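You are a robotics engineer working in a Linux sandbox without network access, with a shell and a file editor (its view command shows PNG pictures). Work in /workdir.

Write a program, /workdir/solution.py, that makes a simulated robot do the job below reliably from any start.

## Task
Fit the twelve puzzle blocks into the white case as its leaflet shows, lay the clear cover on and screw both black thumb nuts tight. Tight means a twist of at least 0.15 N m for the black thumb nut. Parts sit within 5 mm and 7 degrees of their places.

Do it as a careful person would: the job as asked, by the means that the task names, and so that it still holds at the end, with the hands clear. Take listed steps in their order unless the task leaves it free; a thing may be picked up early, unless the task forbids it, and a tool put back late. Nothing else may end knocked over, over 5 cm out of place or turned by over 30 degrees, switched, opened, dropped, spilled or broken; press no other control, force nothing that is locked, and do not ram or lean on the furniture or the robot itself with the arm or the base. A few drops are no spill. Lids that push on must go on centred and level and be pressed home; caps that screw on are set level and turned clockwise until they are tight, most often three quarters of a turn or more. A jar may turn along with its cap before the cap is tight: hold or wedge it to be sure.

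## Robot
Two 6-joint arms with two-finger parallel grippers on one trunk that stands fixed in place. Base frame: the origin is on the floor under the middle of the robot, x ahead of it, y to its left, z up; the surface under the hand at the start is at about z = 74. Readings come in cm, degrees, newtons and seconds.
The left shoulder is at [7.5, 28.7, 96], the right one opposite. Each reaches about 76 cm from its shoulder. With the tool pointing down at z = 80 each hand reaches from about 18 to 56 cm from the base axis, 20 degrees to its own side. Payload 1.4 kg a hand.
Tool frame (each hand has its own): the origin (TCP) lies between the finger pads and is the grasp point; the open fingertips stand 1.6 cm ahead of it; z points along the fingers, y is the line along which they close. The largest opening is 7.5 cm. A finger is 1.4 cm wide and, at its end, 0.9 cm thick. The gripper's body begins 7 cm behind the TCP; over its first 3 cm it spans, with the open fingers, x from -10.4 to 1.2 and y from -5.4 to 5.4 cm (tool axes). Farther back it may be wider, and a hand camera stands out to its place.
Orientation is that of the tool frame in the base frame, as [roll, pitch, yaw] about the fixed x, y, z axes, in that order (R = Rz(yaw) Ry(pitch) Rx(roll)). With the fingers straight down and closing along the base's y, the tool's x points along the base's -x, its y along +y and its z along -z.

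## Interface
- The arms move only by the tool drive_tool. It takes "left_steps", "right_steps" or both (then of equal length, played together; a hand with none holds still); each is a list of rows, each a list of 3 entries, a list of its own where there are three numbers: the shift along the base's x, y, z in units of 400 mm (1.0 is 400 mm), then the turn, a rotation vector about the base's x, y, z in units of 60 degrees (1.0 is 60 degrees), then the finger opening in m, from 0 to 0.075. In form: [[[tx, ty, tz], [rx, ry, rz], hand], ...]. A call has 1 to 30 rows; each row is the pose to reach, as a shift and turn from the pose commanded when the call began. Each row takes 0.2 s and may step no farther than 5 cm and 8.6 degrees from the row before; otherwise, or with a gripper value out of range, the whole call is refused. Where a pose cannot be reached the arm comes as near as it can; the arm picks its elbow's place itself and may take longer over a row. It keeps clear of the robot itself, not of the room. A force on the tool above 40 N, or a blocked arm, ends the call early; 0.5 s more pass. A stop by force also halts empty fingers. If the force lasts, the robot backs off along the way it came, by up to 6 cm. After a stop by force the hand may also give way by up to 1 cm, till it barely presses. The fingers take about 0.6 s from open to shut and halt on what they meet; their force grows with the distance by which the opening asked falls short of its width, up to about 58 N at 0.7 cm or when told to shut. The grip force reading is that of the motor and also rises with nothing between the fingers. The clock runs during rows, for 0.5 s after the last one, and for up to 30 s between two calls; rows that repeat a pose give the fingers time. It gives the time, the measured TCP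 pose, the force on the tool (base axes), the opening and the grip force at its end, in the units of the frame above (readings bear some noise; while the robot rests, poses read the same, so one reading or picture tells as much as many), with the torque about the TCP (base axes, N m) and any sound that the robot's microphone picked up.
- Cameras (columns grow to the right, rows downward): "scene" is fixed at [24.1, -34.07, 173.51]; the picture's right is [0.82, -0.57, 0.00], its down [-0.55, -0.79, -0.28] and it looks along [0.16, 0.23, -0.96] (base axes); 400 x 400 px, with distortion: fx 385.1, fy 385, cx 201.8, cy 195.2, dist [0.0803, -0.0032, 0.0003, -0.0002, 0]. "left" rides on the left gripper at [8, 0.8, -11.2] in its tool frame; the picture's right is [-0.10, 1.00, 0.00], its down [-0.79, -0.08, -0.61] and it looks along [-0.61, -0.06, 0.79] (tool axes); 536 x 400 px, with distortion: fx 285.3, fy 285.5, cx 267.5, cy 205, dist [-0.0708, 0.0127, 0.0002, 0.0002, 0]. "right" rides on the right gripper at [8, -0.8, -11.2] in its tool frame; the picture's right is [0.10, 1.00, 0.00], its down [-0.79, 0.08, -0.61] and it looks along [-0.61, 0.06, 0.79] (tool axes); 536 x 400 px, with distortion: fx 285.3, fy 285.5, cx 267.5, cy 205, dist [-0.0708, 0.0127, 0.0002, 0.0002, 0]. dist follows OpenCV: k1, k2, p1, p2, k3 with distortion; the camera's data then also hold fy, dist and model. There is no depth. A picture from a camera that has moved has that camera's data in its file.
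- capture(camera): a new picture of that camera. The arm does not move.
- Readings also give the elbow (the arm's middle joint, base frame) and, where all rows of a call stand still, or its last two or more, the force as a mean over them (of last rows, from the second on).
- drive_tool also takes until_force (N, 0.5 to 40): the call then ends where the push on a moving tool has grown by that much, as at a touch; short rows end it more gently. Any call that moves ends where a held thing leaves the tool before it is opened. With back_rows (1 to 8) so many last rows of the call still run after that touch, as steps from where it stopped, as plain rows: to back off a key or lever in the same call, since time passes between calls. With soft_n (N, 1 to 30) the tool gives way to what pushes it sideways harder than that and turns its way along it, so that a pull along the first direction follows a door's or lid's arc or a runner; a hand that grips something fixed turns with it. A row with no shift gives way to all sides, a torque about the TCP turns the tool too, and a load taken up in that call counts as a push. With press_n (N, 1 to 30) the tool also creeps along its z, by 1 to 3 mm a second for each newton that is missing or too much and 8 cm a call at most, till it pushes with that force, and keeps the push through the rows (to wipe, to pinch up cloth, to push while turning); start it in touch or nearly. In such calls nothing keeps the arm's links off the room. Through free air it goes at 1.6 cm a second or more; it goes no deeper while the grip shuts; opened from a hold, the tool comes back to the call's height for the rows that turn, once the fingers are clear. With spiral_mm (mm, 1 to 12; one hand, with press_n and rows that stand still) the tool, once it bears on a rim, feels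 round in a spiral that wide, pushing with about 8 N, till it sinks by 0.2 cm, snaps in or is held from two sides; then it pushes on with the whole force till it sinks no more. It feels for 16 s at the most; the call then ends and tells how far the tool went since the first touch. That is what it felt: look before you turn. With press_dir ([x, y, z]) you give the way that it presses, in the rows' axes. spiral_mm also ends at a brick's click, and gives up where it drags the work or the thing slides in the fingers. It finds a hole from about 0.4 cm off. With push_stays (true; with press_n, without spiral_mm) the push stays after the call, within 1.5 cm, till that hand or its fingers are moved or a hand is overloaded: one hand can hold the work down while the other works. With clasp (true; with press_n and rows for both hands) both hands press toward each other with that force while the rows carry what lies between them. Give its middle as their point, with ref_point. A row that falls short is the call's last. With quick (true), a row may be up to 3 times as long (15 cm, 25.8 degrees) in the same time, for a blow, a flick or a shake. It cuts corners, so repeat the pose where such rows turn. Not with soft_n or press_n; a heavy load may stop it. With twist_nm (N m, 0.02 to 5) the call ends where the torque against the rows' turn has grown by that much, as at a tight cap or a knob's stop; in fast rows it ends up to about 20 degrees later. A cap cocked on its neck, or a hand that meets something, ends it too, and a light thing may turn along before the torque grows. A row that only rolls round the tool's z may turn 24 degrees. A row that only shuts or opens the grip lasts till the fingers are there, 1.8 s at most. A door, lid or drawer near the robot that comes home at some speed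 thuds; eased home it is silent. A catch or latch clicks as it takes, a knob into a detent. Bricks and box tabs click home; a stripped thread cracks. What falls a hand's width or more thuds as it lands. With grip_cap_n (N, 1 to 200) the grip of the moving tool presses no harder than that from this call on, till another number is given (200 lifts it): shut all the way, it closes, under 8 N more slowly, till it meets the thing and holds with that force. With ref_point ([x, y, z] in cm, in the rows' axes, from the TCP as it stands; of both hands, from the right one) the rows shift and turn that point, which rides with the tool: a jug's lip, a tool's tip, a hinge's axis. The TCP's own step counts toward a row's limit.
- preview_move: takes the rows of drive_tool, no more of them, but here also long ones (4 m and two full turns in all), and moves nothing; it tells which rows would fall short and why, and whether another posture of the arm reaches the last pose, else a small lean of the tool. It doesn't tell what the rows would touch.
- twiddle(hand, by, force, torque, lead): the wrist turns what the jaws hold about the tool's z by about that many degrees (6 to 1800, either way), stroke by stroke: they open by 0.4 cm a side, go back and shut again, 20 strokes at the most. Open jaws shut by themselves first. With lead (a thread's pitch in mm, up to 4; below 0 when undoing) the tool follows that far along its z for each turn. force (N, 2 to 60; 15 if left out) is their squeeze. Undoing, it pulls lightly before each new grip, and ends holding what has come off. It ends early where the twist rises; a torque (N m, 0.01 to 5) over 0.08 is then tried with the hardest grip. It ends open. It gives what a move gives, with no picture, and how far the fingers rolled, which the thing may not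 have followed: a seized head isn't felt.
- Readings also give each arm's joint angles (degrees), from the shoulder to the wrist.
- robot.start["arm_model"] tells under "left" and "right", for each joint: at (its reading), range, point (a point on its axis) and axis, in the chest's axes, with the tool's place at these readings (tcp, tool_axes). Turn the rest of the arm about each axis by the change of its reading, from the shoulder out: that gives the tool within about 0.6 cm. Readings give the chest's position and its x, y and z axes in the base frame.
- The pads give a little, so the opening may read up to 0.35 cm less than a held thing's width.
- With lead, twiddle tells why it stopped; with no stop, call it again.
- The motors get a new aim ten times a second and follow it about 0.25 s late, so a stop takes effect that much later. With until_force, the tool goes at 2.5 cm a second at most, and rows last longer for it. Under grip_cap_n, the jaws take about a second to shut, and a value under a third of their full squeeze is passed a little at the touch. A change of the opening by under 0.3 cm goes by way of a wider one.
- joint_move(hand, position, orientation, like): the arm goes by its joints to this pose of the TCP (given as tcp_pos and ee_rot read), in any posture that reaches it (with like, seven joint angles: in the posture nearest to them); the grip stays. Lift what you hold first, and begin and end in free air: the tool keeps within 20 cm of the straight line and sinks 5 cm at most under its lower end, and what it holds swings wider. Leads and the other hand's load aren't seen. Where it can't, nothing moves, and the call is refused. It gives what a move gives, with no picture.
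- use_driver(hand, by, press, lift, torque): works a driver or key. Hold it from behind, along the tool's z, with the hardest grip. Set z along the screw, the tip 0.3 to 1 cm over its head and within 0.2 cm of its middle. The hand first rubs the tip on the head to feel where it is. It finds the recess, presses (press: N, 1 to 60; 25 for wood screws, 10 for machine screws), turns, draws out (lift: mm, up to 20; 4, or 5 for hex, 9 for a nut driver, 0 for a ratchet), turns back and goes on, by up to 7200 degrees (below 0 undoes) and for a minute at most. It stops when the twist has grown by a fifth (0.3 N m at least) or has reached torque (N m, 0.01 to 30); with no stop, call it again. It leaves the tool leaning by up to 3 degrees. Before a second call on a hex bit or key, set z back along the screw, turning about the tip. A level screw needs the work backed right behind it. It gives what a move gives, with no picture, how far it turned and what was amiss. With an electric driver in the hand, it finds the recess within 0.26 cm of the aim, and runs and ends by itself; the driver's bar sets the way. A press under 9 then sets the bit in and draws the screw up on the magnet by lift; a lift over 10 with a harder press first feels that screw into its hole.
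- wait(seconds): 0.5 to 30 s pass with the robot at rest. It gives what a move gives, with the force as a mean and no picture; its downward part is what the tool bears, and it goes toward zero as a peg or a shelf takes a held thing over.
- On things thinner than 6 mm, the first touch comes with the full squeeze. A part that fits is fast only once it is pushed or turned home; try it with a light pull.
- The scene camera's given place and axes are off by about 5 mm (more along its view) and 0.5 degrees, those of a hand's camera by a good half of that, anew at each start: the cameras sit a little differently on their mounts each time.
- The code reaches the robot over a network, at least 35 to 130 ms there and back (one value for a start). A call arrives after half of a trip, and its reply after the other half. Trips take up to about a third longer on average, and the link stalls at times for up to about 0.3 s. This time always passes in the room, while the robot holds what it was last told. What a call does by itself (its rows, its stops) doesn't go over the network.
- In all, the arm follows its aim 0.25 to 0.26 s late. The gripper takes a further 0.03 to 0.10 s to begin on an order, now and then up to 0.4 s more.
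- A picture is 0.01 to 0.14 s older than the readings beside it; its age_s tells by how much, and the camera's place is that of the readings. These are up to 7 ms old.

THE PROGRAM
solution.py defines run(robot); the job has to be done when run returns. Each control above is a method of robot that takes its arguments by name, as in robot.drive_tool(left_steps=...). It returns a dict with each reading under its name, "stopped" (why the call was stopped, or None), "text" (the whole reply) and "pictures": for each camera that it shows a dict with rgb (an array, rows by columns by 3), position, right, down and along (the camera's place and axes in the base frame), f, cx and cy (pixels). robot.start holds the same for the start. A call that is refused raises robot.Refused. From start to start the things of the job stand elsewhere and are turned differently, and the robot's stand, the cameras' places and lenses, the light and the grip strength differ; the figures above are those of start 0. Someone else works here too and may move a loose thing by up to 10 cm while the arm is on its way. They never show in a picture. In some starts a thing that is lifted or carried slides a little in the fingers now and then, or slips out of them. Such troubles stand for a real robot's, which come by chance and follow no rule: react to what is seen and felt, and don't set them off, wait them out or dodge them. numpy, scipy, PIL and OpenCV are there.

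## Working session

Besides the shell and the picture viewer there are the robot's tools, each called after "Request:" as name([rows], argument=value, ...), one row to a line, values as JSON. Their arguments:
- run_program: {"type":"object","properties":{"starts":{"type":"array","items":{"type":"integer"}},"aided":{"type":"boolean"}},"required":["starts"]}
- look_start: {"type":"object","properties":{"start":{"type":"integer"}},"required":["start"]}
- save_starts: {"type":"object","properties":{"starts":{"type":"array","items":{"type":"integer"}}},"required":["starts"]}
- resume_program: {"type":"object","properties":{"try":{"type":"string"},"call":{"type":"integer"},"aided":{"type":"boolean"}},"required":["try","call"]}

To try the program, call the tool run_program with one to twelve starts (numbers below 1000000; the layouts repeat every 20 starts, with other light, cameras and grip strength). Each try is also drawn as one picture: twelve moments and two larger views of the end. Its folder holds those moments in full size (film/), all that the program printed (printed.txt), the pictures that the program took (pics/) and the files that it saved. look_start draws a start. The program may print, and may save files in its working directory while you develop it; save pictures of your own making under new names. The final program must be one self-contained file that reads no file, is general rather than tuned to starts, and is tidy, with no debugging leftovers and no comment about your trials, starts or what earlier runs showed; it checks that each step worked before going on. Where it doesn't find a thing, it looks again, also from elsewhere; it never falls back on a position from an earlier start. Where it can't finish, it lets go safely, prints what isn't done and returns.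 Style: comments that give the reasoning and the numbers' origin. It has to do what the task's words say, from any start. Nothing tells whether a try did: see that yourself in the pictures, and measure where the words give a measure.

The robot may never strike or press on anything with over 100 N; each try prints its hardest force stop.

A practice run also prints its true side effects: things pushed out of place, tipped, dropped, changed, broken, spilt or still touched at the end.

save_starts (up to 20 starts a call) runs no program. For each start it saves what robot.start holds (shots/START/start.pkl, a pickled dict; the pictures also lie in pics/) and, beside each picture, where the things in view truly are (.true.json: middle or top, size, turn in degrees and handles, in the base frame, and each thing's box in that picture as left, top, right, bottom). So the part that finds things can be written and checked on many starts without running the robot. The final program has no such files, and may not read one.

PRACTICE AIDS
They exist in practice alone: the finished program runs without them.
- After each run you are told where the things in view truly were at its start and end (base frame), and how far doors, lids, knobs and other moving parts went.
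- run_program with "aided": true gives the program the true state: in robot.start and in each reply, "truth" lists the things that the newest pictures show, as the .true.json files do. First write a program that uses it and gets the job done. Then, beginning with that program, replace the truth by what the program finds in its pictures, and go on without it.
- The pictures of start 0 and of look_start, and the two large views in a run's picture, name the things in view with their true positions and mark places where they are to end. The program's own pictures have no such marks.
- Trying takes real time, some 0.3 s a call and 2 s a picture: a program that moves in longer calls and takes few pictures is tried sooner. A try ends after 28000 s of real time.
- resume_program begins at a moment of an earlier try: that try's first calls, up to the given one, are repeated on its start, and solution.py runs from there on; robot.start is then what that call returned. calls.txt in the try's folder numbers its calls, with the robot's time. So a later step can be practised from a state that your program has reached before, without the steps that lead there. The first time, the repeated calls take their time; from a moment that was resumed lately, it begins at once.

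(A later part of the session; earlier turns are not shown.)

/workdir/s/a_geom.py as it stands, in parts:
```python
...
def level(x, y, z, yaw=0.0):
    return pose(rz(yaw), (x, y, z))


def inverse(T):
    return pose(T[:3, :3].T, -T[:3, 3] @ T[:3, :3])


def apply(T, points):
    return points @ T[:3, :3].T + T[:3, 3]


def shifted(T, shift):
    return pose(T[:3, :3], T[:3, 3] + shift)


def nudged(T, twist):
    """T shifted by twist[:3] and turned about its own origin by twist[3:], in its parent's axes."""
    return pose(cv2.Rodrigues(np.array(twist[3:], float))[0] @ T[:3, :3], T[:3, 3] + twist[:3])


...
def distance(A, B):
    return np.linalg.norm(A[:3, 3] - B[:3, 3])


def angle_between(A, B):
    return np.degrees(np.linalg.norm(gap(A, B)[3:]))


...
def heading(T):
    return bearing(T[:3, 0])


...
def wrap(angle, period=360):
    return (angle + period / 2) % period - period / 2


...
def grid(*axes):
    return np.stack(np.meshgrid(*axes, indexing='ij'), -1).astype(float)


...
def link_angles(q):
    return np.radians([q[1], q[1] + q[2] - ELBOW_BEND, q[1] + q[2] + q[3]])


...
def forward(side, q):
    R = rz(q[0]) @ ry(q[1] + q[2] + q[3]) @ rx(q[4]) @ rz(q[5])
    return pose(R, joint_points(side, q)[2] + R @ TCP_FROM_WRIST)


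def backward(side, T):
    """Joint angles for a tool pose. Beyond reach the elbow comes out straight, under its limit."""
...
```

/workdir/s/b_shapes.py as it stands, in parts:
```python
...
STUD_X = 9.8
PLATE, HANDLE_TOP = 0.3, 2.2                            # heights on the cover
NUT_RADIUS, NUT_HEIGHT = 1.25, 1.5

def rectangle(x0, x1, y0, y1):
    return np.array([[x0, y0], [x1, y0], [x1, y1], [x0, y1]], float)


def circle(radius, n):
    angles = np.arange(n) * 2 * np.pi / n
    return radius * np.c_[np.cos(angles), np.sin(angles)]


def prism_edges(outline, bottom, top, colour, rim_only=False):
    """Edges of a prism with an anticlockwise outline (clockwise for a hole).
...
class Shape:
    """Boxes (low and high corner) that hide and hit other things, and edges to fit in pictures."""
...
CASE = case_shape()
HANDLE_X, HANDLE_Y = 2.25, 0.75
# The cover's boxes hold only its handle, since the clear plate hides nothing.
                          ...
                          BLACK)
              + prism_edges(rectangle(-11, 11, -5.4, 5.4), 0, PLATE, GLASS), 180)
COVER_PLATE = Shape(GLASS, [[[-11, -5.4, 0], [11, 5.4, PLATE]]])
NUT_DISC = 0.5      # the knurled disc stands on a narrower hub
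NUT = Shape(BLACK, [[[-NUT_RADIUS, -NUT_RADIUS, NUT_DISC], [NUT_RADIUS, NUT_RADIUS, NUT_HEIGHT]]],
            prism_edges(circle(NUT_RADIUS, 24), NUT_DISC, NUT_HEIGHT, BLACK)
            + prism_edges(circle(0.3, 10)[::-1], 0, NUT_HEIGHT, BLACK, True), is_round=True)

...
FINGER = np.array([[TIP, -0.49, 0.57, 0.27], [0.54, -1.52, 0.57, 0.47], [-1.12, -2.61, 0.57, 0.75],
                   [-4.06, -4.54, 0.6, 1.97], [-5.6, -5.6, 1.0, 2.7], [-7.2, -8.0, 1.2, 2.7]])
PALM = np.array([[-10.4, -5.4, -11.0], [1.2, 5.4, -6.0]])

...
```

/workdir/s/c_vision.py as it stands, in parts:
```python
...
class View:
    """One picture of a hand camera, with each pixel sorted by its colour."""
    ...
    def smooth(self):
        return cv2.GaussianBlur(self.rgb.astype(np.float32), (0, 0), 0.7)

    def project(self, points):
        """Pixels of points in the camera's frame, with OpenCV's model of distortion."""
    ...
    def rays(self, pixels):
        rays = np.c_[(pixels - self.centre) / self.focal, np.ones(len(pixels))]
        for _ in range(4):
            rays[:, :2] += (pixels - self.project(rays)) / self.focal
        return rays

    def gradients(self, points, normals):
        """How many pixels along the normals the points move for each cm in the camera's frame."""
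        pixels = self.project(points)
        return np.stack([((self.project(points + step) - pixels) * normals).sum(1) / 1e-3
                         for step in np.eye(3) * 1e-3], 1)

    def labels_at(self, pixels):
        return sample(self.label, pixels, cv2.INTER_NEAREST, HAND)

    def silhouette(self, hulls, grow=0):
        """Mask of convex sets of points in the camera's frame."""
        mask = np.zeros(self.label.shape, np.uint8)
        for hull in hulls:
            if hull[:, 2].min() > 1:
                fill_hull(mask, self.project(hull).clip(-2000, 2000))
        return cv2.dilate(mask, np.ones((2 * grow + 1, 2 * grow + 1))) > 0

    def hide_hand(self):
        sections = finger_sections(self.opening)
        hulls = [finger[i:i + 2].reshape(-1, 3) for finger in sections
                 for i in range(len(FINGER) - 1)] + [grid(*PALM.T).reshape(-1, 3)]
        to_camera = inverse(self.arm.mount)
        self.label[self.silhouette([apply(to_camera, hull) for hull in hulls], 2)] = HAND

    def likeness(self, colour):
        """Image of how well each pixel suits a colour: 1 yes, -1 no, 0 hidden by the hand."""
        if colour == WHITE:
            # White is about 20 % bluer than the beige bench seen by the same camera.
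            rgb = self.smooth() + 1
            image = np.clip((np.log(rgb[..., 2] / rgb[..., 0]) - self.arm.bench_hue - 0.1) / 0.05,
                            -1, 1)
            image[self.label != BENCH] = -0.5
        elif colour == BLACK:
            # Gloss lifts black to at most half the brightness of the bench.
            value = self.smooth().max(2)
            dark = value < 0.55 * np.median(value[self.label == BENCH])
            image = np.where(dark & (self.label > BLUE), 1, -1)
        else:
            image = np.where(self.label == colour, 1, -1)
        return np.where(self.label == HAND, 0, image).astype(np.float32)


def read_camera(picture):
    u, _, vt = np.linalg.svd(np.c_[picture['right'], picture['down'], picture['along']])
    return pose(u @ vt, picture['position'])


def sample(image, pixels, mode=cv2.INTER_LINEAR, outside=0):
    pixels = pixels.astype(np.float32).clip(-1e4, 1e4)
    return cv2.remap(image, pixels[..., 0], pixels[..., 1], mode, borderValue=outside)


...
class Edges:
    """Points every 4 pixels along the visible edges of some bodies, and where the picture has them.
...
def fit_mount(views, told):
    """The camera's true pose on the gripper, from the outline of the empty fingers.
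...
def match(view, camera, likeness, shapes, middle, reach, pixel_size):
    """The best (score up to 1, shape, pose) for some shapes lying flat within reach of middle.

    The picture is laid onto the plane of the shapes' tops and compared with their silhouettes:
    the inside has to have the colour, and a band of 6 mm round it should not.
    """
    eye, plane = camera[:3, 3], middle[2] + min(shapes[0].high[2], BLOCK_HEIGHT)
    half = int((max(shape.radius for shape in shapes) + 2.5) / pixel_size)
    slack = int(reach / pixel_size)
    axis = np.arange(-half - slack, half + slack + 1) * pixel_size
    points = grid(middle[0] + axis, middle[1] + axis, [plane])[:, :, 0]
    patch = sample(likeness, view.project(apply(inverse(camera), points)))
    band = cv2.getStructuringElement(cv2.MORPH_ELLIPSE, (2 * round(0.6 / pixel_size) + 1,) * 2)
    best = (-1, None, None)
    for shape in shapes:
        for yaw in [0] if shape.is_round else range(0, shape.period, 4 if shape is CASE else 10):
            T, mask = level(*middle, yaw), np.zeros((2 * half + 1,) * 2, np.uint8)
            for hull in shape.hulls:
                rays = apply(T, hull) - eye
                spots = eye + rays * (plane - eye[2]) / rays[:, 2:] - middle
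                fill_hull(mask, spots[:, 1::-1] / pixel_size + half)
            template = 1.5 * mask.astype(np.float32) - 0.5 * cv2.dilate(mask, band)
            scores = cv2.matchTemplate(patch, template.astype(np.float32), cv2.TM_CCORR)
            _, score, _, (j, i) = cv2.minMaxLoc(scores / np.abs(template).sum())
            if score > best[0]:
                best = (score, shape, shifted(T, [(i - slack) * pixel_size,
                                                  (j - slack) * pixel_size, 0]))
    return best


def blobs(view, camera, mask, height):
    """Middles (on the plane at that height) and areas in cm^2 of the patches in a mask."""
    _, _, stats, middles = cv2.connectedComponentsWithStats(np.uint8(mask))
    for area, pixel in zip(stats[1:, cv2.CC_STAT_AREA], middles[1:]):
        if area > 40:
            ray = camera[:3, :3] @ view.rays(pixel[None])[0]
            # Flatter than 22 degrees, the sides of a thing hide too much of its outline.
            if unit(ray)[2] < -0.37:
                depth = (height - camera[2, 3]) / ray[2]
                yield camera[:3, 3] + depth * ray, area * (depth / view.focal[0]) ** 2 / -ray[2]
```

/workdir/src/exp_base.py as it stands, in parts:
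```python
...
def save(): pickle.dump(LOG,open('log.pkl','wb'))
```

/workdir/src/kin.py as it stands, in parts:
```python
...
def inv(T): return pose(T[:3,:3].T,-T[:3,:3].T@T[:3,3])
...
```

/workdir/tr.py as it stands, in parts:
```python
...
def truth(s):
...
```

```bash
cd /workdir/s && cat > d_world.py <<'E'
# ------------------------------------------------------------------------ what is known, and how well

class Thing:
    def __init__(self, name, shape, slot):
        self.name, self.shape, self.slot = name, shape, slot
        self.local = None       # pose in the base frame or, while it is held, in the tool frame
        self.holder = None
        self.sure = False       # it was where expected in the last picture that should show it
        self.flat = True        # known to lie level on what carries it
        self.in_case = False
        self.seen_in = None     # the last picture that showed it well

    @property
    def pose(self):
        return self.holder.pose @ self.local if self.holder else self.local


class World:
    """Kalman filter over the errors of both arms and the poses of all things."""

    def __init__(self, arms):
        self.arms = arms
        shapes = {**BLOCKS, 'case': CASE, 'cover': COVER, 'first nut': NUT, 'second nut': NUT}
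        n = len(Arm.SPREAD)
        for i, arm in enumerate(arms):
            arm.slot = slice(i * n, (i + 1) * n)
        self.things = {name: Thing(name, shape, slice(2 * n + 6 * i, 2 * n + 6 * i + 6))
                       for i, (name, shape) in enumerate(shapes.items())}
        self.case, self.cover = self.things['case'], self.things['cover']
        self.leaflet = None     # x of its foot and y of its middle
        self.forget_certainty()

    def known(self):
        return [thing for thing in self.things.values() if thing.local is not None]

    def forget_certainty(self):
        self.P = np.diag(np.concatenate([Arm.SPREAD] * 2 + [np.zeros(6)] * len(self.things)) ** 2)
        for thing in self.known():
            self.reset(thing, thing.local, 3, 15)

    def reset(self, thing, local, shift, turn, flat=True):
        """Starts a thing afresh at a pose that is good to about that shift and turn."""
        thing.local, thing.flat = local, flat
        self.P[thing.slot], self.P[:, thing.slot] = 0, 0
        self.disturb(thing, shift, turn)

    def freedom(self, thing):
        """The ways in which a thing can move, as columns of twists over the whole state."""
        G = np.zeros((len(self.P), 6))
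        G[thing.slot] = np.eye(6)
        if thing is self.case:
            for other in self.known():
                if other.in_case and not other.holder:
                    G[other.slot] = np.eye(6)
                    G[other.slot][:3, 3:] = np.cross((other.local - thing.local)[:3, 3], np.eye(3))
        return G * ([1, 1, 0, 0, 0, not thing.shape.is_round] if thing.flat else 1)

    def disturb(self, thing, shift, turn):
        G = self.freedom(thing) * np.repeat([shift, np.radians(turn)], 3)
        self.P += G @ G.T

    def arm_moved(self, arm, q):
        """What the arm's error model misses stays the same only over some 15 degrees of travel."""
        kept = 0.9 * np.exp(-np.linalg.norm(q - arm.q_seen) / 15)
        arm.q_seen = q
        rest = slice(arm.slot.stop - 6, arm.slot.stop)
        arm.errors[-6:] *= kept
        self.P[rest] *= kept
        self.P[:, rest] *= kept
        self.P[rest, rest] += np.diag((1 - kept ** 2) * Arm.SPREAD[-6:] ** 2)

    def observe(self, view, rough=False):
        """Takes in a picture. Rough: the arm is too little known to tell where the edges are."""
        self.arm_moved(view.arm, view.q)
        fit = Fit(self, view)
        if not rough:
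            fit.follow_edges((8, 5, 3, 2))
        tried = []
        for _ in range(3 if rough else 1):
            wanted = [thing for thing in self.things.values()
                      if not (thing.holder or thing in tried or thing in fit.confirmed)
                      and (rough or not thing.sure or thing in fit.missed)]
            found = self.search(view, fit, wanted)
            if not found:
                break
            fit.take_finds(found, rough)
            fit.follow_edges((10, 7, 5, 3, 2))
            tried += found
        fit.commit()

    def within_bench(self, point):
        if self.leaflet is None:
            return 15 < point[0] < 85 and abs(point[1]) < 55
        x, y = point[:2] - self.leaflet
        return -38 < x < 16 and abs(y) < 41 and not (x > 0 and abs(y) < 20)

    def search(self, view, fit, wanted):
        """Looks all over a picture for some things, and gives a rough pose for each that is there."""
        camera, best = fit.camera(), {}
        for colour in {thing.shape.colour for thing in wanted}:
            likeness = view.likeness(colour)
            kin = [thing for thing in self.things.values() if thing.shape.colour == colour]
            likeness[view.silhouette([apply(fit.in_camera(thing, camera), hull) for thing in kin
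                                      if thing in fit.confirmed for hull in thing.shape.hulls], 2)] = 0
            shapes = list(dict.fromkeys(thing.shape for thing in kin if thing not in fit.confirmed))
            if colour == WHITE:
                hits = [match(view, camera, likeness, shapes, np.array([38, 0, TABLE]), 24, 0.4)]
            else:
                hits = [match(view, camera, likeness, shapes, np.r_[middle[:2], TABLE], 2, 0.2)
                        for middle, area in blobs(view, camera, likeness > 0, TABLE + 1)
                        if 4 < area < 60 and self.within_bench(middle)]
            for score, shape, T in sorted(hits, key=lambda hit: -hit[0]):
                owners = [t for t in wanted if t.shape is shape and t not in best]
                if owners and score > (0.55 if colour == WHITE else 0.68):
                    best[min(owners, key=lambda t: 6 if t.local is None else distance(t.local, T))] = T
        return best


class Fit:
    """The update of the filter by one picture: x is the change to the state, found by iterating."""

    def __init__(self, world, view):
        self.world, self.view, self.arm = world, view, view.arm
        self.x = np.zeros(len(world.P))
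        self.confirmed, self.missed, self.former = [], [], {}
        self.jumps, self.solution = {}, None

    def tool(self, step=0):
        return self.arm.true_pose(self.view.q, self.arm.errors + self.x[self.arm.slot] + step)

    def camera(self):
        return self.tool() @ self.arm.mount

    def in_camera(self, thing, camera):
        frame = self.arm.mount if thing.holder else camera
        return inverse(frame) @ nudged(thing.local, self.x[thing.slot])

    def bodies(self):
        """The things that may be in the picture, and their poses in the camera's frame."""
        camera, near = self.camera(), {}
        for thing in self.world.known():
            if thing.holder in (None, self.arm):
                T = self.in_camera(thing, camera)
                room = T[2, 3] + 2 * thing.shape.radius + 3 * (thing.shape is COVER) * thing.shape.radius
                if abs(T[0, 3]) < 1.1 * room and abs(T[1, 3]) < 0.8 * room and T[2, 3] < 65:
                    near[thing] = T
        return near

    def solve(self, near, body, place, normal, offset, weight, scale):
        """One Gauss-Newton step on offsets in the picture that are good to about scale pixels."""
        world, arm = self.world, self.arm
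        tool = self.tool()
        camera = tool @ arm.mount
        g = self.view.gradients(place, normal) @ camera[:3, :3].T
        lever = place @ camera[:3, :3].T
        by_errors = np.array([gap(camera, self.tool(step) @ arm.mount) * 1e4
                              for step in np.eye(len(arm.errors)) * 1e-4]).T
        J = np.zeros((len(g), len(self.x)))
        J[:, arm.slot] = -np.c_[g, np.cross(lever, g)] @ by_errors
        for i, (thing, T) in enumerate(near.items()):
            own = body == i
            axes = tool[:3, :3] if thing.holder else np.eye(3)
            moment = np.cross(lever[own] - camera[:3, :3] @ T[:3, 3], g[own])
            J[own, thing.slot] = np.c_[g[own] @ axes, moment @ axes]
            if thing.holder:
                J[own, arm.slot] = 0
        # Any thing may have been bumped or have slid in the fingers. Each is first allowed a jump;
        # that allowance then shrinks to the jump that the edges really ask for, mostly to nothing.
        G = np.hstack([world.freedom(thing) * np.repeat([1, 1 / thing.shape.radius], 3)
                       for thing in near])
        jump = np.array([self.jumps.get(thing, 0.3) for thing in near])
        used = np.nonzero(J.any(0))[0]
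        J, target, residual = J[:, used], offset + J @ self.x, offset
        for i in range(7):
            w = weight / (0.6 * scale) ** 2 / (1 + (residual / (scale * (0.8 if i < 2 else 0.4))) ** 2) ** 2
            H, spread = J.T @ (w[:, None] * J), np.repeat(jump ** 2, 6)
            P = world.P + (G * spread) @ G.T
            gain = np.linalg.inv(np.eye(len(used)) + H @ P[np.ix_(used, used)])
            pull = gain @ (J.T @ (w * target))
            self.x = P[:, used] @ pull
            residual = target - J @ self.x[used]
            jump = np.sqrt(0.01 ** 2 + ((spread * (pull @ G[used])).reshape(-1, 6) ** 2).sum(1) / 2)
        self.solution = P - P[:, used] @ gain @ H @ P[used]
        return residual

    def take_finds(self, found, rough):
        """Brings the state to where a search has found things."""
        camera, again = self.camera(), {}
        for thing, T in found.items():
            like = -90 if thing.local is None else heading(thing.local)
            T = level(*T[:3, 3], like + (0 if thing.shape.is_round else
                                         wrap(heading(T) - like, thing.shape.period)))
            if rough and thing.local is not None and distance(T, thing.local) < 10 \
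                    and angle_between(T, thing.local) < 30:
                again[thing] = inverse(camera) @ T
            else:
                self.former[thing] = thing.local
                self.world.reset(thing, T, 3, 15)
                self.x[thing.slot] = 0
                again[thing] = inverse(camera) @ T
        for thing in self.confirmed:
            again[thing] = self.in_camera(thing, camera)
        # The corners of each find are drawn to the pixels at which they were found.
        corners = [np.repeat(grid(*np.c_[t.shape.low, t.shape.high]).reshape(-1, 3), 2, 0) for t in again]
        goal = np.vstack([self.view.project(apply(T, c)) for T, c in zip(again.values(), corners)])
        body, normal = np.repeat(np.arange(len(again)), 16), np.tile(np.eye(2), (8 * len(again), 1))
        for scale in (80, 30, 12) if rough else ():
            camera = self.camera()
            near = {thing: self.in_camera(thing, camera) for thing in again}
            place = np.vstack([apply(T, c) for T, c in zip(near.values(), corners)])
            offset = ((goal - self.view.project(place)) * normal).sum(1)
            self.solve(near, body, place, normal, offset, np.full(len(body), (scale / 12) ** 2), scale)

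    def follow_edges(self, reaches):
        """Fits all edges, seeking ever nearer, and sorts the things into confirmed and missed."""
        self.missed = []
        for reach in reaches:
            near = self.bodies()
            if not near:
                return
            edges = Edges(self.view, [(t.shape, T) for t, T in near.items()], self.camera()[2, :3], reach)
            if not len(edges.body):
                return
            data = edges.body, edges.place, edges.normal, edges.offset
            residual = self.solve(near, *data, edges.weight, reach)
        good = (edges.weight > 0) & (np.abs(residual) < 1.5)
        telling = (edges.colour != edges.behind) | (edges.colour == WHITE)
        self.confirmed, self.support = [], {}
        for i, thing in enumerate(near):
            own = (edges.body == i) & telling
            if own.sum() >= 10:
                self.support[thing] = good[own].mean(), own.sum()
                (self.confirmed if good[own].mean() > 0.6 else self.missed).append(thing)
        doubtful = [i for i, thing in enumerate(near) if thing not in self.confirmed]
        weight = edges.weight * ~np.isin(edges.body, doubtful)
        if weight.any():
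            edges.offset[:] = residual
            self.solve(near, *data, weight, reach)
        else:
            self.x[:], self.solution = 0, None

    def commit(self):
        world = self.world
        if self.solution is not None:
            world.P = (self.solution + self.solution.T) / 2
            for arm in world.arms:
                arm.errors += self.x[arm.slot]
            for thing in world.known():
                thing.local = nudged(thing.local, self.x[thing.slot])
        for thing in self.confirmed:
            thing.sure, thing.seen_in = True, self.view
        for thing in self.missed:
            thing.sure = False
        for thing, former in self.former.items():
            if thing in self.confirmed:
                thing.in_case = False
            else:
                thing.local = former


E
cat > e_arm.py <<'E'
# ---------------------------------------------------------------------------------------- arms

class Arm:
    """One arm. Poses are those of the true fingertips; joint angles are those that it reads."""

    # How far off each number of the error model may be at first: the joints' zeros, their sag
    # under the links' weight, twists of the shoulder and of the tool, and a twist for the rest.
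    SPREAD = np.r_[[3.0] * 6, [0.7] * 4, [0.3] * 3, [0.007] * 3, [0.25] * 3, [0.005] * 3,
                   [0.06] * 3, [0.002] * 3]

    def __init__(self, robot, side):
        self.robot, self.side = robot, side
        self.errors = np.zeros(len(self.SPREAD))
        self.slot = self.bench_hue = None
        self.read(robot.start)
        self.q_seen = self.q
        self.commanded, self.aimed_opening = self.read_pose, self.opening
        self.mount = self.told_mount = inverse(self.read_pose) @ read_camera(robot.start['pictures'][side])

    def read(self, reply):
        roll, pitch, yaw = reply[self.side + '_ee_rot']
        self.read_pose = pose(rz(yaw) @ ry(pitch) @ rx(roll), reply[self.side + '_tcp_pos'])
        self.q = backward(self.side, self.read_pose)
        self.opening = reply[self.side + '_grip_width']

    def true_pose(self, q, errors):
        upper, fore, wrist = np.sin(link_angles(q))
        sag = [0, errors[6] * upper + errors[7] * fore, errors[8] * fore, errors[9] * wrist, 0, 0]
        shoulder = SHOULDERS[self.side]
        T = shifted(forward(self.side, q + errors[:6] + sag), -shoulder)
        T = nudged(pose(np.eye(3), shoulder), errors[10:16]) @ T @ nudged(np.eye(4), errors[16:22])
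        return nudged(T, errors[22:])

    @property
    def pose(self):
        return self.true_pose(self.q, self.errors)

    def joints_for(self, T):
        q = backward(self.side, T)
        for _ in range(3):
            q = backward(self.side, forward(self.side, q) @ inverse(self.true_pose(q, self.errors)) @ T)
        return q


E
cd /workdir; cat > t1.py <<'E'
import sys,pickle,time
for f in 'a_geom b_shapes c_vision d_world e_arm'.split(): exec(compile(open(f's/{f}.py').read(),f,'exec'))
exec(open('dbg.py').read())
out=pickle.load(open('fit6c.pkl','rb'))
class R: pass
for s in map(int,sys.argv[1:]):
    W,res=out[s];r=R();r.start=pickle.load(open(f'shots/{s}/start.pkl','rb'))
    arms=[Arm(r,'left'),Arm(r,'right')];w=World(arms);V={};t0=time.time()
    for a in arms:
        a.opening=7.5;V[a]=[View(r.start['pictures'][a.side],a)]
        for e in res:
            if e['side']==a.side and not e['tag']: a.opening=e['o'][a.side+'_grip_width'];V[a].append(View(e['pic'],a))
        a.mount=fit_mount(V[a][:5],a.told_mount);print('mount',gap(a.told_mount,a.mount)[:3]*10,pickle.load(open('fing.pkl','rb'))[1][s,a.side][:3]*10)
        for v in V[a]: v.hide_hand()
        a.bench_hue=np.median([np.median(np.log((v.rgb[...,2]+1.)/(v.rgb[...,0]+1.))[:150][v.label[:150]==BENCH]) for v in V[a]])
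    print(time.time()-t0)
    for k in range(23):
        for a in arms:
            t0=time.time();w.observe(V[a][k],k<4);print(a.side[0],k,'%.2f'%(time.time()-t0),LAST['txt'])
    print({n:np.r_[(t.local-W[n])[:2,3]*10,wrap(heading(t.local)-heading(W[n]),90)].round(1).tolist() for n,t in w.things.items() if n in W and t.local is not None})
    print([(t.name,t.local[:2,3]) for t in w.known() if t.name not in W])
E
cat > dbg.py <<'E'
from PIL import Image
np.set_printoptions(precision=2,suppress=True,linewidth=200)
LAST={}
_commit=Fit.commit
def commit(s):
    LAST['txt']=' '.join('%s%s%d/%d'%(t.name[:2],'*' if t in s.former else ':',a*100,n) for t,(a,n) in getattr(s,'support',{}).items())
    s.view.camera=s.camera();s.view.near=s.bodies();_commit(s)
Fit.commit=commit
def draw(view,scale=2,near=None):
    im=cv2.resize(view.rgb,None,fx=scale,fy=scale,interpolation=cv2.INTER_CUBIC)
    m=cv2.resize(np.uint8(view.label==HAND),None,fx=scale,fy=scale,interpolation=cv2.INTER_NEAREST);im[cv2.dilate(m,np.ones((3,3)))>m]=(255,128,0)
    near=near or view.near
    if near:
      e=Edges(view,[(t.shape,T) for t,T in near.items()],view.camera[2,:3],2)
      if len(e.body):
        for u,ww,dd in zip(e.pixel,e.weight,e.offset):
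            x,y=np.round((u+.5)*scale-.5).astype(int);im[y:y+2,x:x+2]=(255,0,255) if ww==0 else (0,255,255) if abs(dd)<.8 else (0,0,0)
    return im[::-1,::-1]
def show(ims,cols=2):
    ims=list(ims)
    while len(ims)%cols: ims.append(ims[0]*0)
    Image.fromarray(np.vstack([np.hstack(ims[i:i+cols]) for i in range(0,len(ims),cols)])).save('/workdir/v/a.png')
E
echo "show([draw(V[arms[i]][k],1.7) for i,k in((0,0),(0,2),(0,15),(1,4))])" >> t1.py; OMP_NUM_THREADS=1 python3 t1.py 0
```

```text
mount [-0.19 -0.09  1.97] [-0.49  0.47  2.47]
mount [-0.28  2.75 -1.88] [-0.55  2.54 -1.82]
0.2515721321105957
l 0 1.57 I*100/28 Z*100/16 F*100/15 T*100/17 U*100/17 N*88/17 W*100/22 co*5/104 fi*100/21 se*100/17
r 0 1.87 Y*100/10 Z:91/12 F:95/24 N:93/32 co*23/130 fi:61/21Traceback (most recent call last):
  File "/workdir/t1.py", line 19, in <module>
    t0=time.time();w.observe(V[a][k],k<4);print(a.side[0],k,'%.2f'%(time.time()-t0),LAST['txt'])
                             ~~~~^^^
IndexError: list index out of range
```

View /workdir/v/a.png

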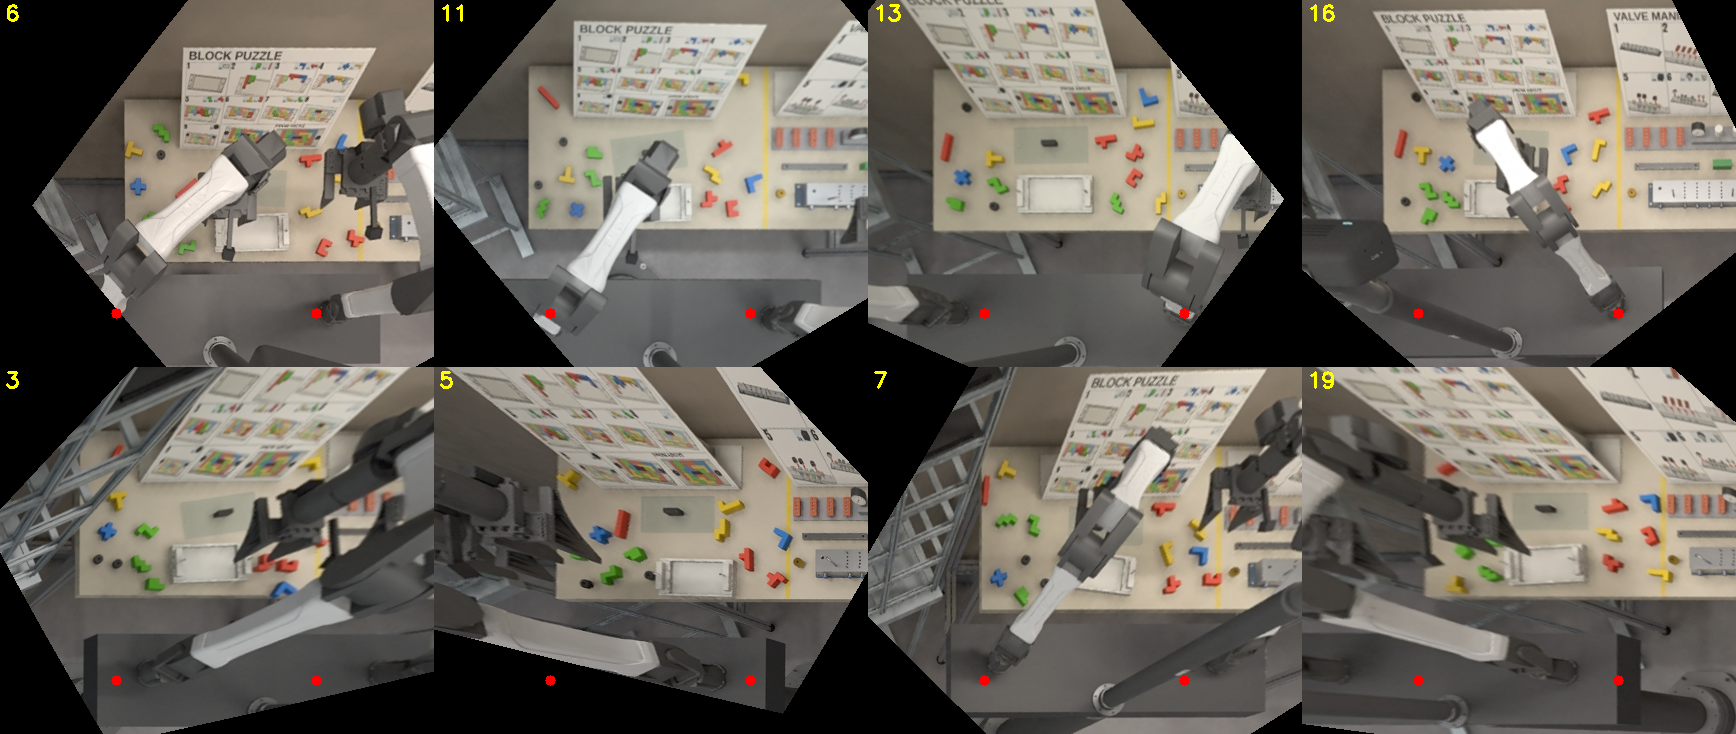

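```bash
cd /workdir; sed -i "s/and not e\['tag'\]/and e['tag']=='v'/" t1.py; OMP_NUM_THREADS=1 python3 t1.py 0 | cut -c1-330 | awk 'NR<20 || NR>44'
```

```text
mount [-0.14  0.34  2.15] [-0.49  0.47  2.47]
mount [-0.38  2.68 -1.93] [-0.55  2.54 -1.82]
1.8786706924438477
l 0 1.94 I*100/28 Z*100/16 F*100/15 T*100/17 U*76/17 N*83/18 W*100/22 ca*1/242 co*1/78 fi*100/21 se*100/17
r 0 2.02 Y*100/10 Z:92/13 F:100/24 N:93/32 co*17/134 fi:61/21
l 1 1.19 I:11/44 Z:19/26 T:33/57 fi*55/18 se:40/30
r 1 0.95 Z:58/31 fi*87/16
l 2 2.49 I:100/27 Z:100/14 T:100/18 ca*7/100 co*74/122 fi:10/20 se:59/22
r 2 0.25 
l 3 1.88 Y:18/16 Z:38/54 N:0/26 co:0/138
r 3 0.82 V*43/32 Z:13/15 F:34/35 co:25/40
l 4 0.38 I:0/63 Y:100/10 T:0/43 co:68/122 fi:100/20 se:0/16
r 4 0.71 I:7/13 P*69/23 Z*58/41 co:73/67
l 5 0.56 Y*100/19 N:6/15 ca*5/179 co*61/146 fi:69/26
r 5 0.58 Z*94/50 F:6/15 co:53/65
l 6 0.79 Y:18/11 Z:16/36 ca*19/147 co:62/116
r 6 0.58 Z:8/23 T:0/12 co*34/167
l 7 0.97 Y*70/20 F*100/15 ca*3/241 co*40/142
r 7 0.91 I*97/34 Z:0/23 T:36/33 W:0/16 ca*12/149 co:29/157 fi*80/20
r 20 0.57 V:81/38 Y:21/33 L:0/20 F:97/73 U:76/43 co:77/94
l 21 0.22 I:100/62 P:100/50 X:95/22 T:93/62 N:0/10 fi:95/23 se:100/33
r 21 1.34 V:92/41 Y:41/17 L*97/35 Z:0/23 F:96/51 U:89/29 co:29/121 fi*47/19
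l 22 0.50 I:52/61 P:100/20 Z:97/45 T:100/75 W:100/66 co:100/64
r 22 0.87 V:96/52 Y*90/52 L:97/39 F:100/55 U:93/30 N:100/46
{'I': [8.6, 5.6, 0.4], 'P': [6.7, 4.6, -0.9], 'V': [5.4, -14.9, 0.1], 'Y': [3.7, -15.8, 1.4], 'X': [7.2, 4.7, -0.5], 'L': [6.1, -17.4, 0.8], 'Z': [4.0, 5.7, -0.5], 'F': [6.4, -14.1, -0.2], 'T': [7.6, 5.3, -0.1], 'U': [6.1, -16.3, 0.4], 'N': [5.8, -14.9, -1.7], 'W': [7.5, 5.0, 0.1]}
[('cover', array([57.06, -5.29])), ('first nut', array([60.82, 19.81])), ('second nut', array([34.55, 11.36]))]
```

```bash
cd /workdir; cat > t1b.py <<'E'
exec(open('t1.py').read().split("    for k in range(23)")[0])
ims=[]
for a,k in((arms[0],0),(arms[0],1),(arms[0],2),(arms[1],1)):
    v=V[a][k];w=World(arms);a.errors[:]=0;w.observe(v,True);print(LAST['txt'],a.bench_hue)
    ims+=[draw(v,1.3),cv2.resize(np.uint8(np.dstack([v.likeness(c) for c in(WHITE,BLACK,WHITE)])*127+127),None,fx=1.3,fy=1.3)[::-1,::-1]]
show(ims[:4:2]+ims[1:4:2]+ims[4::2]+ims[5::2],2)
show([ims[i] for i in(0,2,4,1,3,5)],3)
E
OMP_NUM_THREADS=1 python3 t1b.py 0
```

```text
mount [-0.14  0.34  2.15] [-0.49  0.47  2.47]
mount [-0.38  2.68 -1.93] [-0.55  2.54 -1.82]
2.6905908584594727
I*100/28 Z*100/16 F*100/15 T*100/17 U*76/17 N*83/18 W*100/22 ca*1/242 co*1/78 fi*100/21 se*100/17 -0.23712979328894968
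Z*100/27 T*100/58 fi*69/26 se*100/33 -0.23712979328894968
ca*26/132 -0.23712979328894968
Z*100/31 fi*100/23 -0.25733491606248904
```

View /workdir/v/a.png

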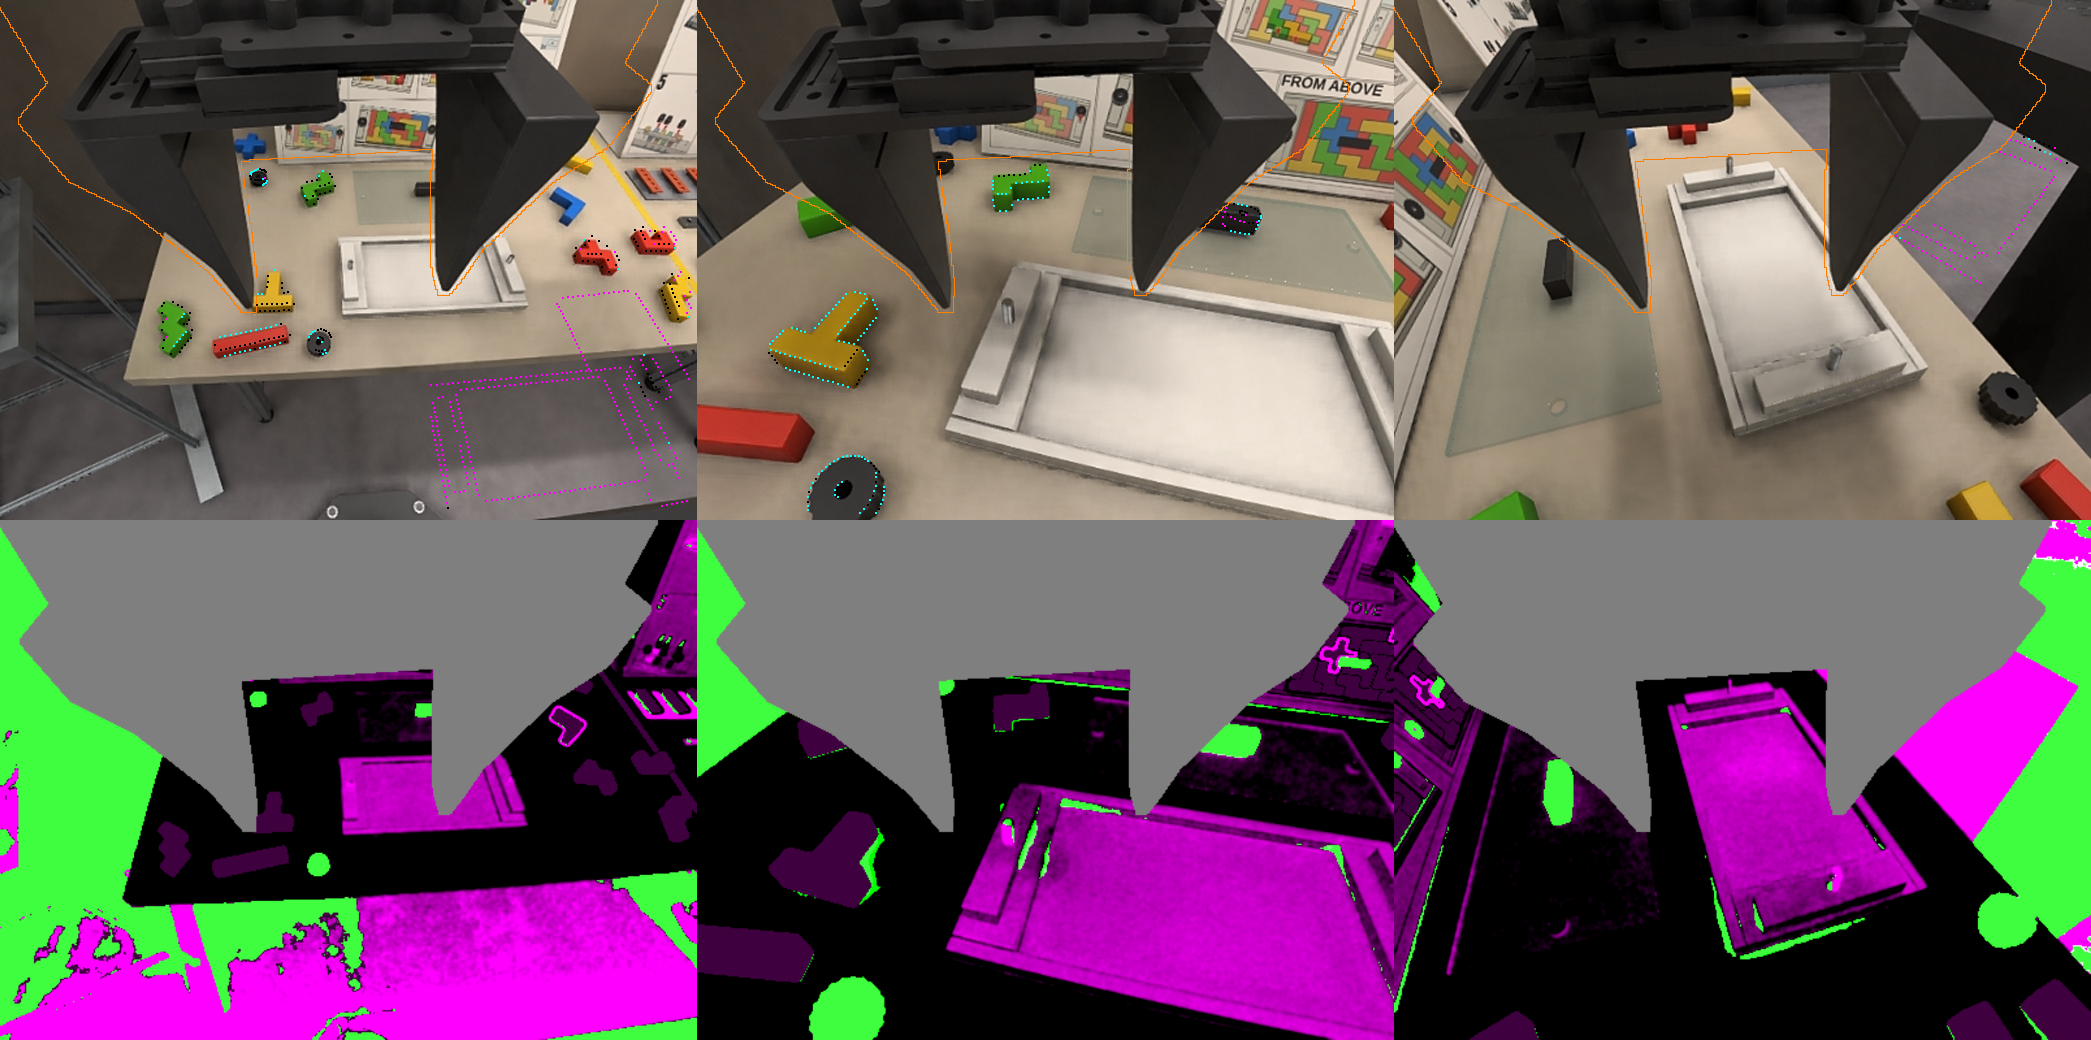

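```bash
cd /workdir; cat > t2.py <<'E'
import sys,pickle,time
for f in 'a_geom b_shapes c_vision d_world e_arm'.split(): exec(compile(open(f's/{f}.py').read(),f,'exec'))
exec(open('dbg.py').read())
out=pickle.load(open('fit6c.pkl','rb'));fing=pickle.load(open('fing.pkl','rb'))[1]
class R: pass
def cover(g): return Shape(BLACK,[[[-g[0],-g[1],g[3]],[g[0],g[1],g[2]]]],prism_edges(rectangle(-g[0],g[0],-g[1],g[1]),g[3],g[2],BLACK)+prism_edges(rectangle(-g[4],g[4],-g[5],g[5]),g[7],g[6],GLASS),180)
def nut(g): return Shape(BLACK,[[[-g[0],-g[0],g[1]],[g[0],g[0],g[2]]]],prism_edges(circle(g[0],24),g[1],g[2],BLACK)+prism_edges(circle(g[3],10)[::-1],0,g[2],BLACK,True),is_round=True)
data={'cover':[],'nut':[]}
for s in(0,1,3,8,9):
    W,res=out[s];r=R();r.start=pickle.load(open(f'shots/{s}/start.pkl','rb'));A={k:Arm(r,k) for k in('left','right')};V=[]
    for k,a in A.items(): a.mount=nudged(a.told_mount,fing[s,k])
    for e in res:
        if e['good']/e['n']<.5 or e['tag']!='v': continue
        a=A[e['side']];a.opening=e['o'][a.side+'_grip_width'];v=View(e['pic'],a);v.hide_hand();V.append((v,e['cam']))
    if s==0:
        v=V[0][0];m=A['left'].mount
        for px in((75,307),(487,305),(300,305),(220,343),(430,255),(135,250)):
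            for x in(.6,1.2,-1):
                d=m[:3,:3]@v.rays(np.array([px],float))[0];print(px,m[:3,3]+d*(x-m[0,3])/d[0],end='')
            print()
    T=truth=__import__('tr').truth(s)
    c=T['window cover'];data['cover'].append([level(*c['centre'][:2],74,c['yaw']),V])
    for c in T['nuts']: data['nut'].append([level(*c['centre'][:2],74,0),V])
for name,mk,g in(('cover',cover,np.array([2.25,.75,2.2,.3,11,5.4,.3,0])),('nut',nut,np.array([1.25,.5,1.5,.3]))):
  for reach in(6,4,3,2,2):
    S=mk(g);N=len(g)+3*len(data[name]);Js=[];ds=[];ws=[];cs=[]
    for i,(T,V) in enumerate(data[name]):
        for v,cam in V:
            C=inverse(cam)@T
            if np.linalg.norm(C[:3,3])>36 or C[2,3]<5: continue
            e=Edges(v,[(S,C)],cam[2,:3],reach)
            if len(e.body)<5: continue
            X=apply(inverse(C),e.place);G=v.gradients(e.place,e.normal)@C[:3,:3]
            a,d=S.edges[:,0],S.edges[:,1]-S.edges[:,0];f=(((X[:,None]-a)*d).sum(2)/(d*d).sum(1)).clip(0,1);k=np.linalg.norm(a+f[...,None]*d-X[:,None],axis=2).argmin(1);f=f[np.arange(len(k)),k][:,None]
            J=np.zeros((len(X),N))
            if 'D' not in data or data['D'][0] is not S: data['D']=(S,[(mk(g+u).edges-S.edges)[:,:2]/1e-3 for u in np.eye(len(g))*1e-3])
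            for j,D in enumerate(data['D'][1]): J[:,j]=((D[k,0]*(1-f)+D[k,1]*f)*G).sum(1)
            J[:,len(g)+3*i:][:,:3]=np.c_[G[:,:2],np.cross(X,G)[:,2]*(name=='cover')];Js.append(J);ds.append(e.offset);ws.append(e.weight);cs.append(e.colour*10+e.behind)
    J,d,w,c=map(np.concatenate,(Js,ds,ws,cs));r=d
    for it in range(6):
        ww=w/(1+(r/(reach*.5))**2)**2;x=np.linalg.solve(J.T@(ww[:,None]*J)+np.eye(N),J.T@(ww*d));r=d-J@x
    g=g+x[:len(g)]
    for i,q in enumerate(data[name]): u=x[len(g)+3*i:];q[0]=q[0]@level(u[0],u[1],0,np.degrees(u[2]))
  print(name,g,[(k,(c==k).sum(),round((w[c==k]>0).mean(),2),round(np.median(np.abs(r[(c==k)&(w>0)]))*1.48,2)) for k in np.unique(c)])
E
OMP_NUM_THREADS=1 python3 t2.py
```

```text
(75, 307) [ 0.6  -6.21 -6.  ](75, 307) [ 1.2  -5.64 -6.4 ](75, 307) [-1.   -7.74 -4.91]
(487, 305) [ 0.6   6.12 -6.72](487, 305) [ 1.2   5.68 -7.07](487, 305) [-1.    7.28 -5.79]
(300, 305) [ 0.6   0.98 -6.28](300, 305) [ 1.2   0.96 -6.66](300, 305) [-1.    1.02 -5.25]
(220, 343) [ 0.6  -1.24 -7.3 ](220, 343) [ 1.2  -1.07 -7.6 ](220, 343) [-1.   -1.68 -6.5 ]
(430, 255) [ 0.6   5.36 -4.78](430, 255) [ 1.2   4.99 -5.29](430, 255) [-1.    6.36 -3.43]
(135, 250) [ 0.6  -5.05 -3.57](135, 250) [ 1.2  -4.57 -4.17](135, 250) [-1.   -6.32 -1.95]
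cover [ 2.15  0.66  2.23  0.56 11.01  5.39  0.47  0.09] [(np.int64(55), np.int64(1106), np.float64(0.98), np.float64(0.65)), (np.int64(57), np.int64(2733), np.float64(1.0), np.float64(0.28)), (np.int64(67), np.int64(14031), np.float64(0.9), np.float64(0.23))]
nut [1.27 0.58 1.57 0.32] [(np.int64(55), np.int64(1455), np.float64(0.96), np.float64(0.27)), (np.int64(57), np.int64(2031), np.float64(0.96), np.float64(0.33))]
```

```bash
cd /workdir; python3 - <<'E'
import re
def sub(f,a,b):
    s=open(f).read();assert s.count(a)==1,(f,a,s.count(a));open(f,'w').write(s.replace(a,b))
open('ed.py','w').write("def sub(f,a,b):\n    f='/workdir/s/'+f+'.py';s=open(f).read();assert s.count(a)==1,(f,a[:60],s.count(a));open(f,'w').write(s.replace(a,b))\ndef between(f,a,b,new):\n    f='/workdir/s/'+f+'.py';s=open(f).read();assert s.count(a)==1,(f,a,s.count(a));i=s.index(a);j=s.index(b,i+1) if b else len(s);open(f,'w').write(s[:i]+new+s[j:])\n")
from ed import *
sub('b_shapes','PLATE, HANDLE_TOP = 0.3, 2.2 ','PLATE, HANDLE_TOP = 0.45, 2.22')
sub('b_shapes','NUT_RADIUS, NUT_HEIGHT = 1.25, 1.5','NUT_RADIUS, NUT_HEIGHT = 1.27, 1.55')
sub('b_shapes','HANDLE_X, HANDLE_Y = 2.25, 0.75','HANDLE_X, HANDLE_Y = 2.16, 0.67')
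sub('b_shapes','prism_edges(rectangle(-11, 11, -5.4, 5.4), 0, PLATE, GLASS)','prism_edges(rectangle(-11, 11, -5.4, 5.4), 0.07, PLATE, GLASS)')
sub('b_shapes','NUT_DISC = 0.5 ','NUT_DISC = 0.56')
sub('b_shapes','circle(0.3, 10)','circle(0.32, 10)')
sub('b_shapes','[-5.6, -5.6, 1.0, 2.7], [-7.2, -8.0, 1.2, 2.7]])','[-5.2, -5.4, 0.6, 2.4], [-7.0, -6.7, 0.8, 2.4]])')
sub('b_shapes','PALM = np.array([[-10.4, -5.4, -11.0], [1.2, 5.4, -6.0]])','PALM = np.array([[-9.0, -4.8, -11.0], [0.7, 4.8, -6.3]])')
between('c_vision','    def likeness(self, colour):','def read_camera','''    def blueness(self):
        rgb = self.smooth() + 1
        return np.log(rgb[..., 2] / rgb[..., 0])

    def likeness(self, colour):
        """Image of how well each pixel suits a colour: 1 yes, -1 no, 0 hidden by the hand."""
        suits = self.label == colour
        if colour > BLUE:
            value, bluer = self.smooth().max(2), self.blueness() - self.arm.bench_blueness
            bench = value[(self.label == BENCH) & (np.abs(bluer) < 0.05)]
            value /= np.percentile(bench, 70) if len(bench) > 2000 else 170
            # White is some 15 % bluer than the beige bench; the floor is too, but far darker.
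            # Gloss lifts black to at most half the brightness of the bench.
            suits = (self.label > BLUE) & ((bluer > 0.08) & (value > 0.75) if colour == WHITE
                                           else value < 0.55)
        return np.where(self.label == HAND, 0, np.where(suits, 1, -1)).astype(np.float32)


''')
sub('c_vision','''    band = cv2.getStructuringElement(cv2.MORPH_ELLIPSE, (2 * round(0.6 / pixel_size) + 1,) * 2)''','''    band = cv2.getStructuringElement(cv2.MORPH_ELLIPSE, (7, 7))''')
sub('c_vision','a band of 6 mm round it','a band of 3 pixels round it')
sub('c_vision','''def blobs(view, camera, mask, height):
    """Middles (on the plane at that height) and areas in cm^2 of the patches in a mask."""
    _, _, stats, middles = cv2.connectedComponentsWithStats(np.uint8(mask))
    for area, pixel in zip(stats[1:, cv2.CC_STAT_AREA], middles[1:]):
        if area > 40:''','''def blobs(view, camera, mask, height, whole_only):
    """Middles (on the plane at that height) and areas in cm^2 of the patches in a mask."""
    count, numbers, stats, middles = cv2.connectedComponentsWithStats(np.uint8(mask))
    rim = cv2.dilate(np.uint8(view.label == HAND), np.ones((3, 3)), borderValue=1) > 0
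    cut = set(numbers[rim].tolist()) if whole_only else ()
    for number, area, pixel in zip(range(count), stats[:, cv2.CC_STAT_AREA], middles):
        if number and area > 40 and number not in cut:''')
sub('d_world','''                hits = [match(view, camera, likeness, shapes, np.r_[middle[:2], TABLE], 2, 0.2)
                        for middle, area in blobs(view, camera, likeness > 0, TABLE + 1)
''','''                # Part of the handle would pass for a nut, so black patches count only whole.
                hits = [match(view, camera, likeness, shapes, np.r_[middle[:2], TABLE], 2, 0.2)
                        for middle, area in blobs(view, camera, likeness > 0, TABLE + 1,
                                                  colour == BLACK)
''')
sub('d_world','''                (self.confirmed if good[own].mean() > 0.6 else self.missed).append(thing)''','''                needed = 0.75 if thing in self.former and thing.shape.radius < 10 else 0.6
                (self.confirmed if good[own].mean() > needed else self.missed).append(thing)''')
sub('e_arm','self.bench_hue','self.bench_blueness')
open('s/e_arm.py','a').write('')
sub('e_arm','    def true_pose(self','''    def adapt_to(self, views):
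        """Learns how its camera sits on the gripper, and in what colour it shows the bench."""
        self.mount = fit_mount(views, self.told_mount)
        area, values = grid(np.arange(33, 53), np.arange(-26, 27), [TABLE])[:, :, 0], []
        for view in views:
            view.hide_hand()
            camera = self.true_pose(view.q, self.errors) @ self.mount
            pixels = view.project(apply(inverse(camera), area))
            values.append(sample(view.blueness(), pixels)[view.labels_at(pixels) == BENCH])
        self.bench_blueness = np.percentile(np.concatenate(values), 30)   # case and cover are bluer

    def true_pose(self''')
s=open('t1.py').read()
i=s.index("        a.mount=fit_mount");j=s.index("    print(time.time()-t0)")
s=s[:i]+"        a.adapt_to(V[a][:5])\n        for v in V[a][5:]: v.hide_hand()\n"+s[j:]
open('t1.py','w').write(s)
E
OMP_NUM_THREADS=1 python3 t1.py 0 | cut -c1-330 | awk 'NR<16 || NR>44'
```

```text
2.283860445022583
l 0 2.90 I*100/28 Z*100/16 F*100/15 T*100/17 U*100/17 N*88/18 W*100/21 ca*89/149 fi*100/21 se*100/17
r 0 5.24 Y*16/18 L*100/19 Z:71/14 F:84/25 U:40/10 N:56/32 ca:98/180 fi:50/14 se*15/13
l 1 1.80 I:0/56 Z:19/26 T:1/52 ca:33/346 fi:0/21 se:9/43
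r 1 0.64 Z:60/33 ca:88/335 fi:45/22 se:68/22
l 2 1.47 
r 2 0.43 
l 3 2.22 Y*13/15 L:0/14 Z:0/52 F:0/11 N:0/28 ca:4/336
r 3 2.38 V*30/33 L:0/24 Z:3/26 F*11/18 U*30/42 ca:31/395 fi:0/24
l 4 0.63 I:9/64 L:0/15 T:23/47 ca:73/281 co*27/122 se:57/35
r 4 0.64 I:54/11 P*52/23 Z:19/41 ca:56/306
l 5 0.72 Y*5/20 L:0/22 N:0/15 ca:28/281 co*1/150 se:25/31
r 5 0.25 Z:82/50 F:100/21 U:100/12 ca:98/420
l 6 0.93 Y*18/16 L:0/10 Z:2/50 N:0/12 ca:28/344
r 6 0.22 I:77/18 Z:100/21 T:100/27 ca:98/279
r 21 0.89 V:95/42 Y:91/23 L:97/36 Z:0/23 F:100/51 U:90/30 ca:44/132 co*60/114 fi:0/22
l 22 0.62 I:37/66 P:100/20 Z:6/46 T*60/75 W:100/65 ca:23/209 co:5/39
r 22 0.50 V:100/51 Y:98/53 L:100/38 F:98/55 U:96/30 N:91/46 co*11/84
{'I': [1.4, 15.7, -0.1], 'P': [-1.0, 4.5, -5.3], 'V': [-8.0, -14.4, -1.3], 'Y': [-9.1, -16.0, -0.3], 'X': [5.9, -0.2, -5.0], 'L': [-10.1, -17.2, -0.0], 'Z': [-2.7, 12.0, -1.1], 'F': [-7.5, -12.3, -1.1], 'T': [1.8, 14.6, 0.8], 'U': [-9.8, -14.8, -0.7], 'N': [-10.2, -13.7, -1.7], 'W': [2.0, 9.7, -0.4], 'case': [8.0, 19.1, -1.2]}
[('cover', array([56.18, -7.73])), ('first nut', array([60.22, 19.5 ])), ('second nut', array([34.05,  8.85]))]
```

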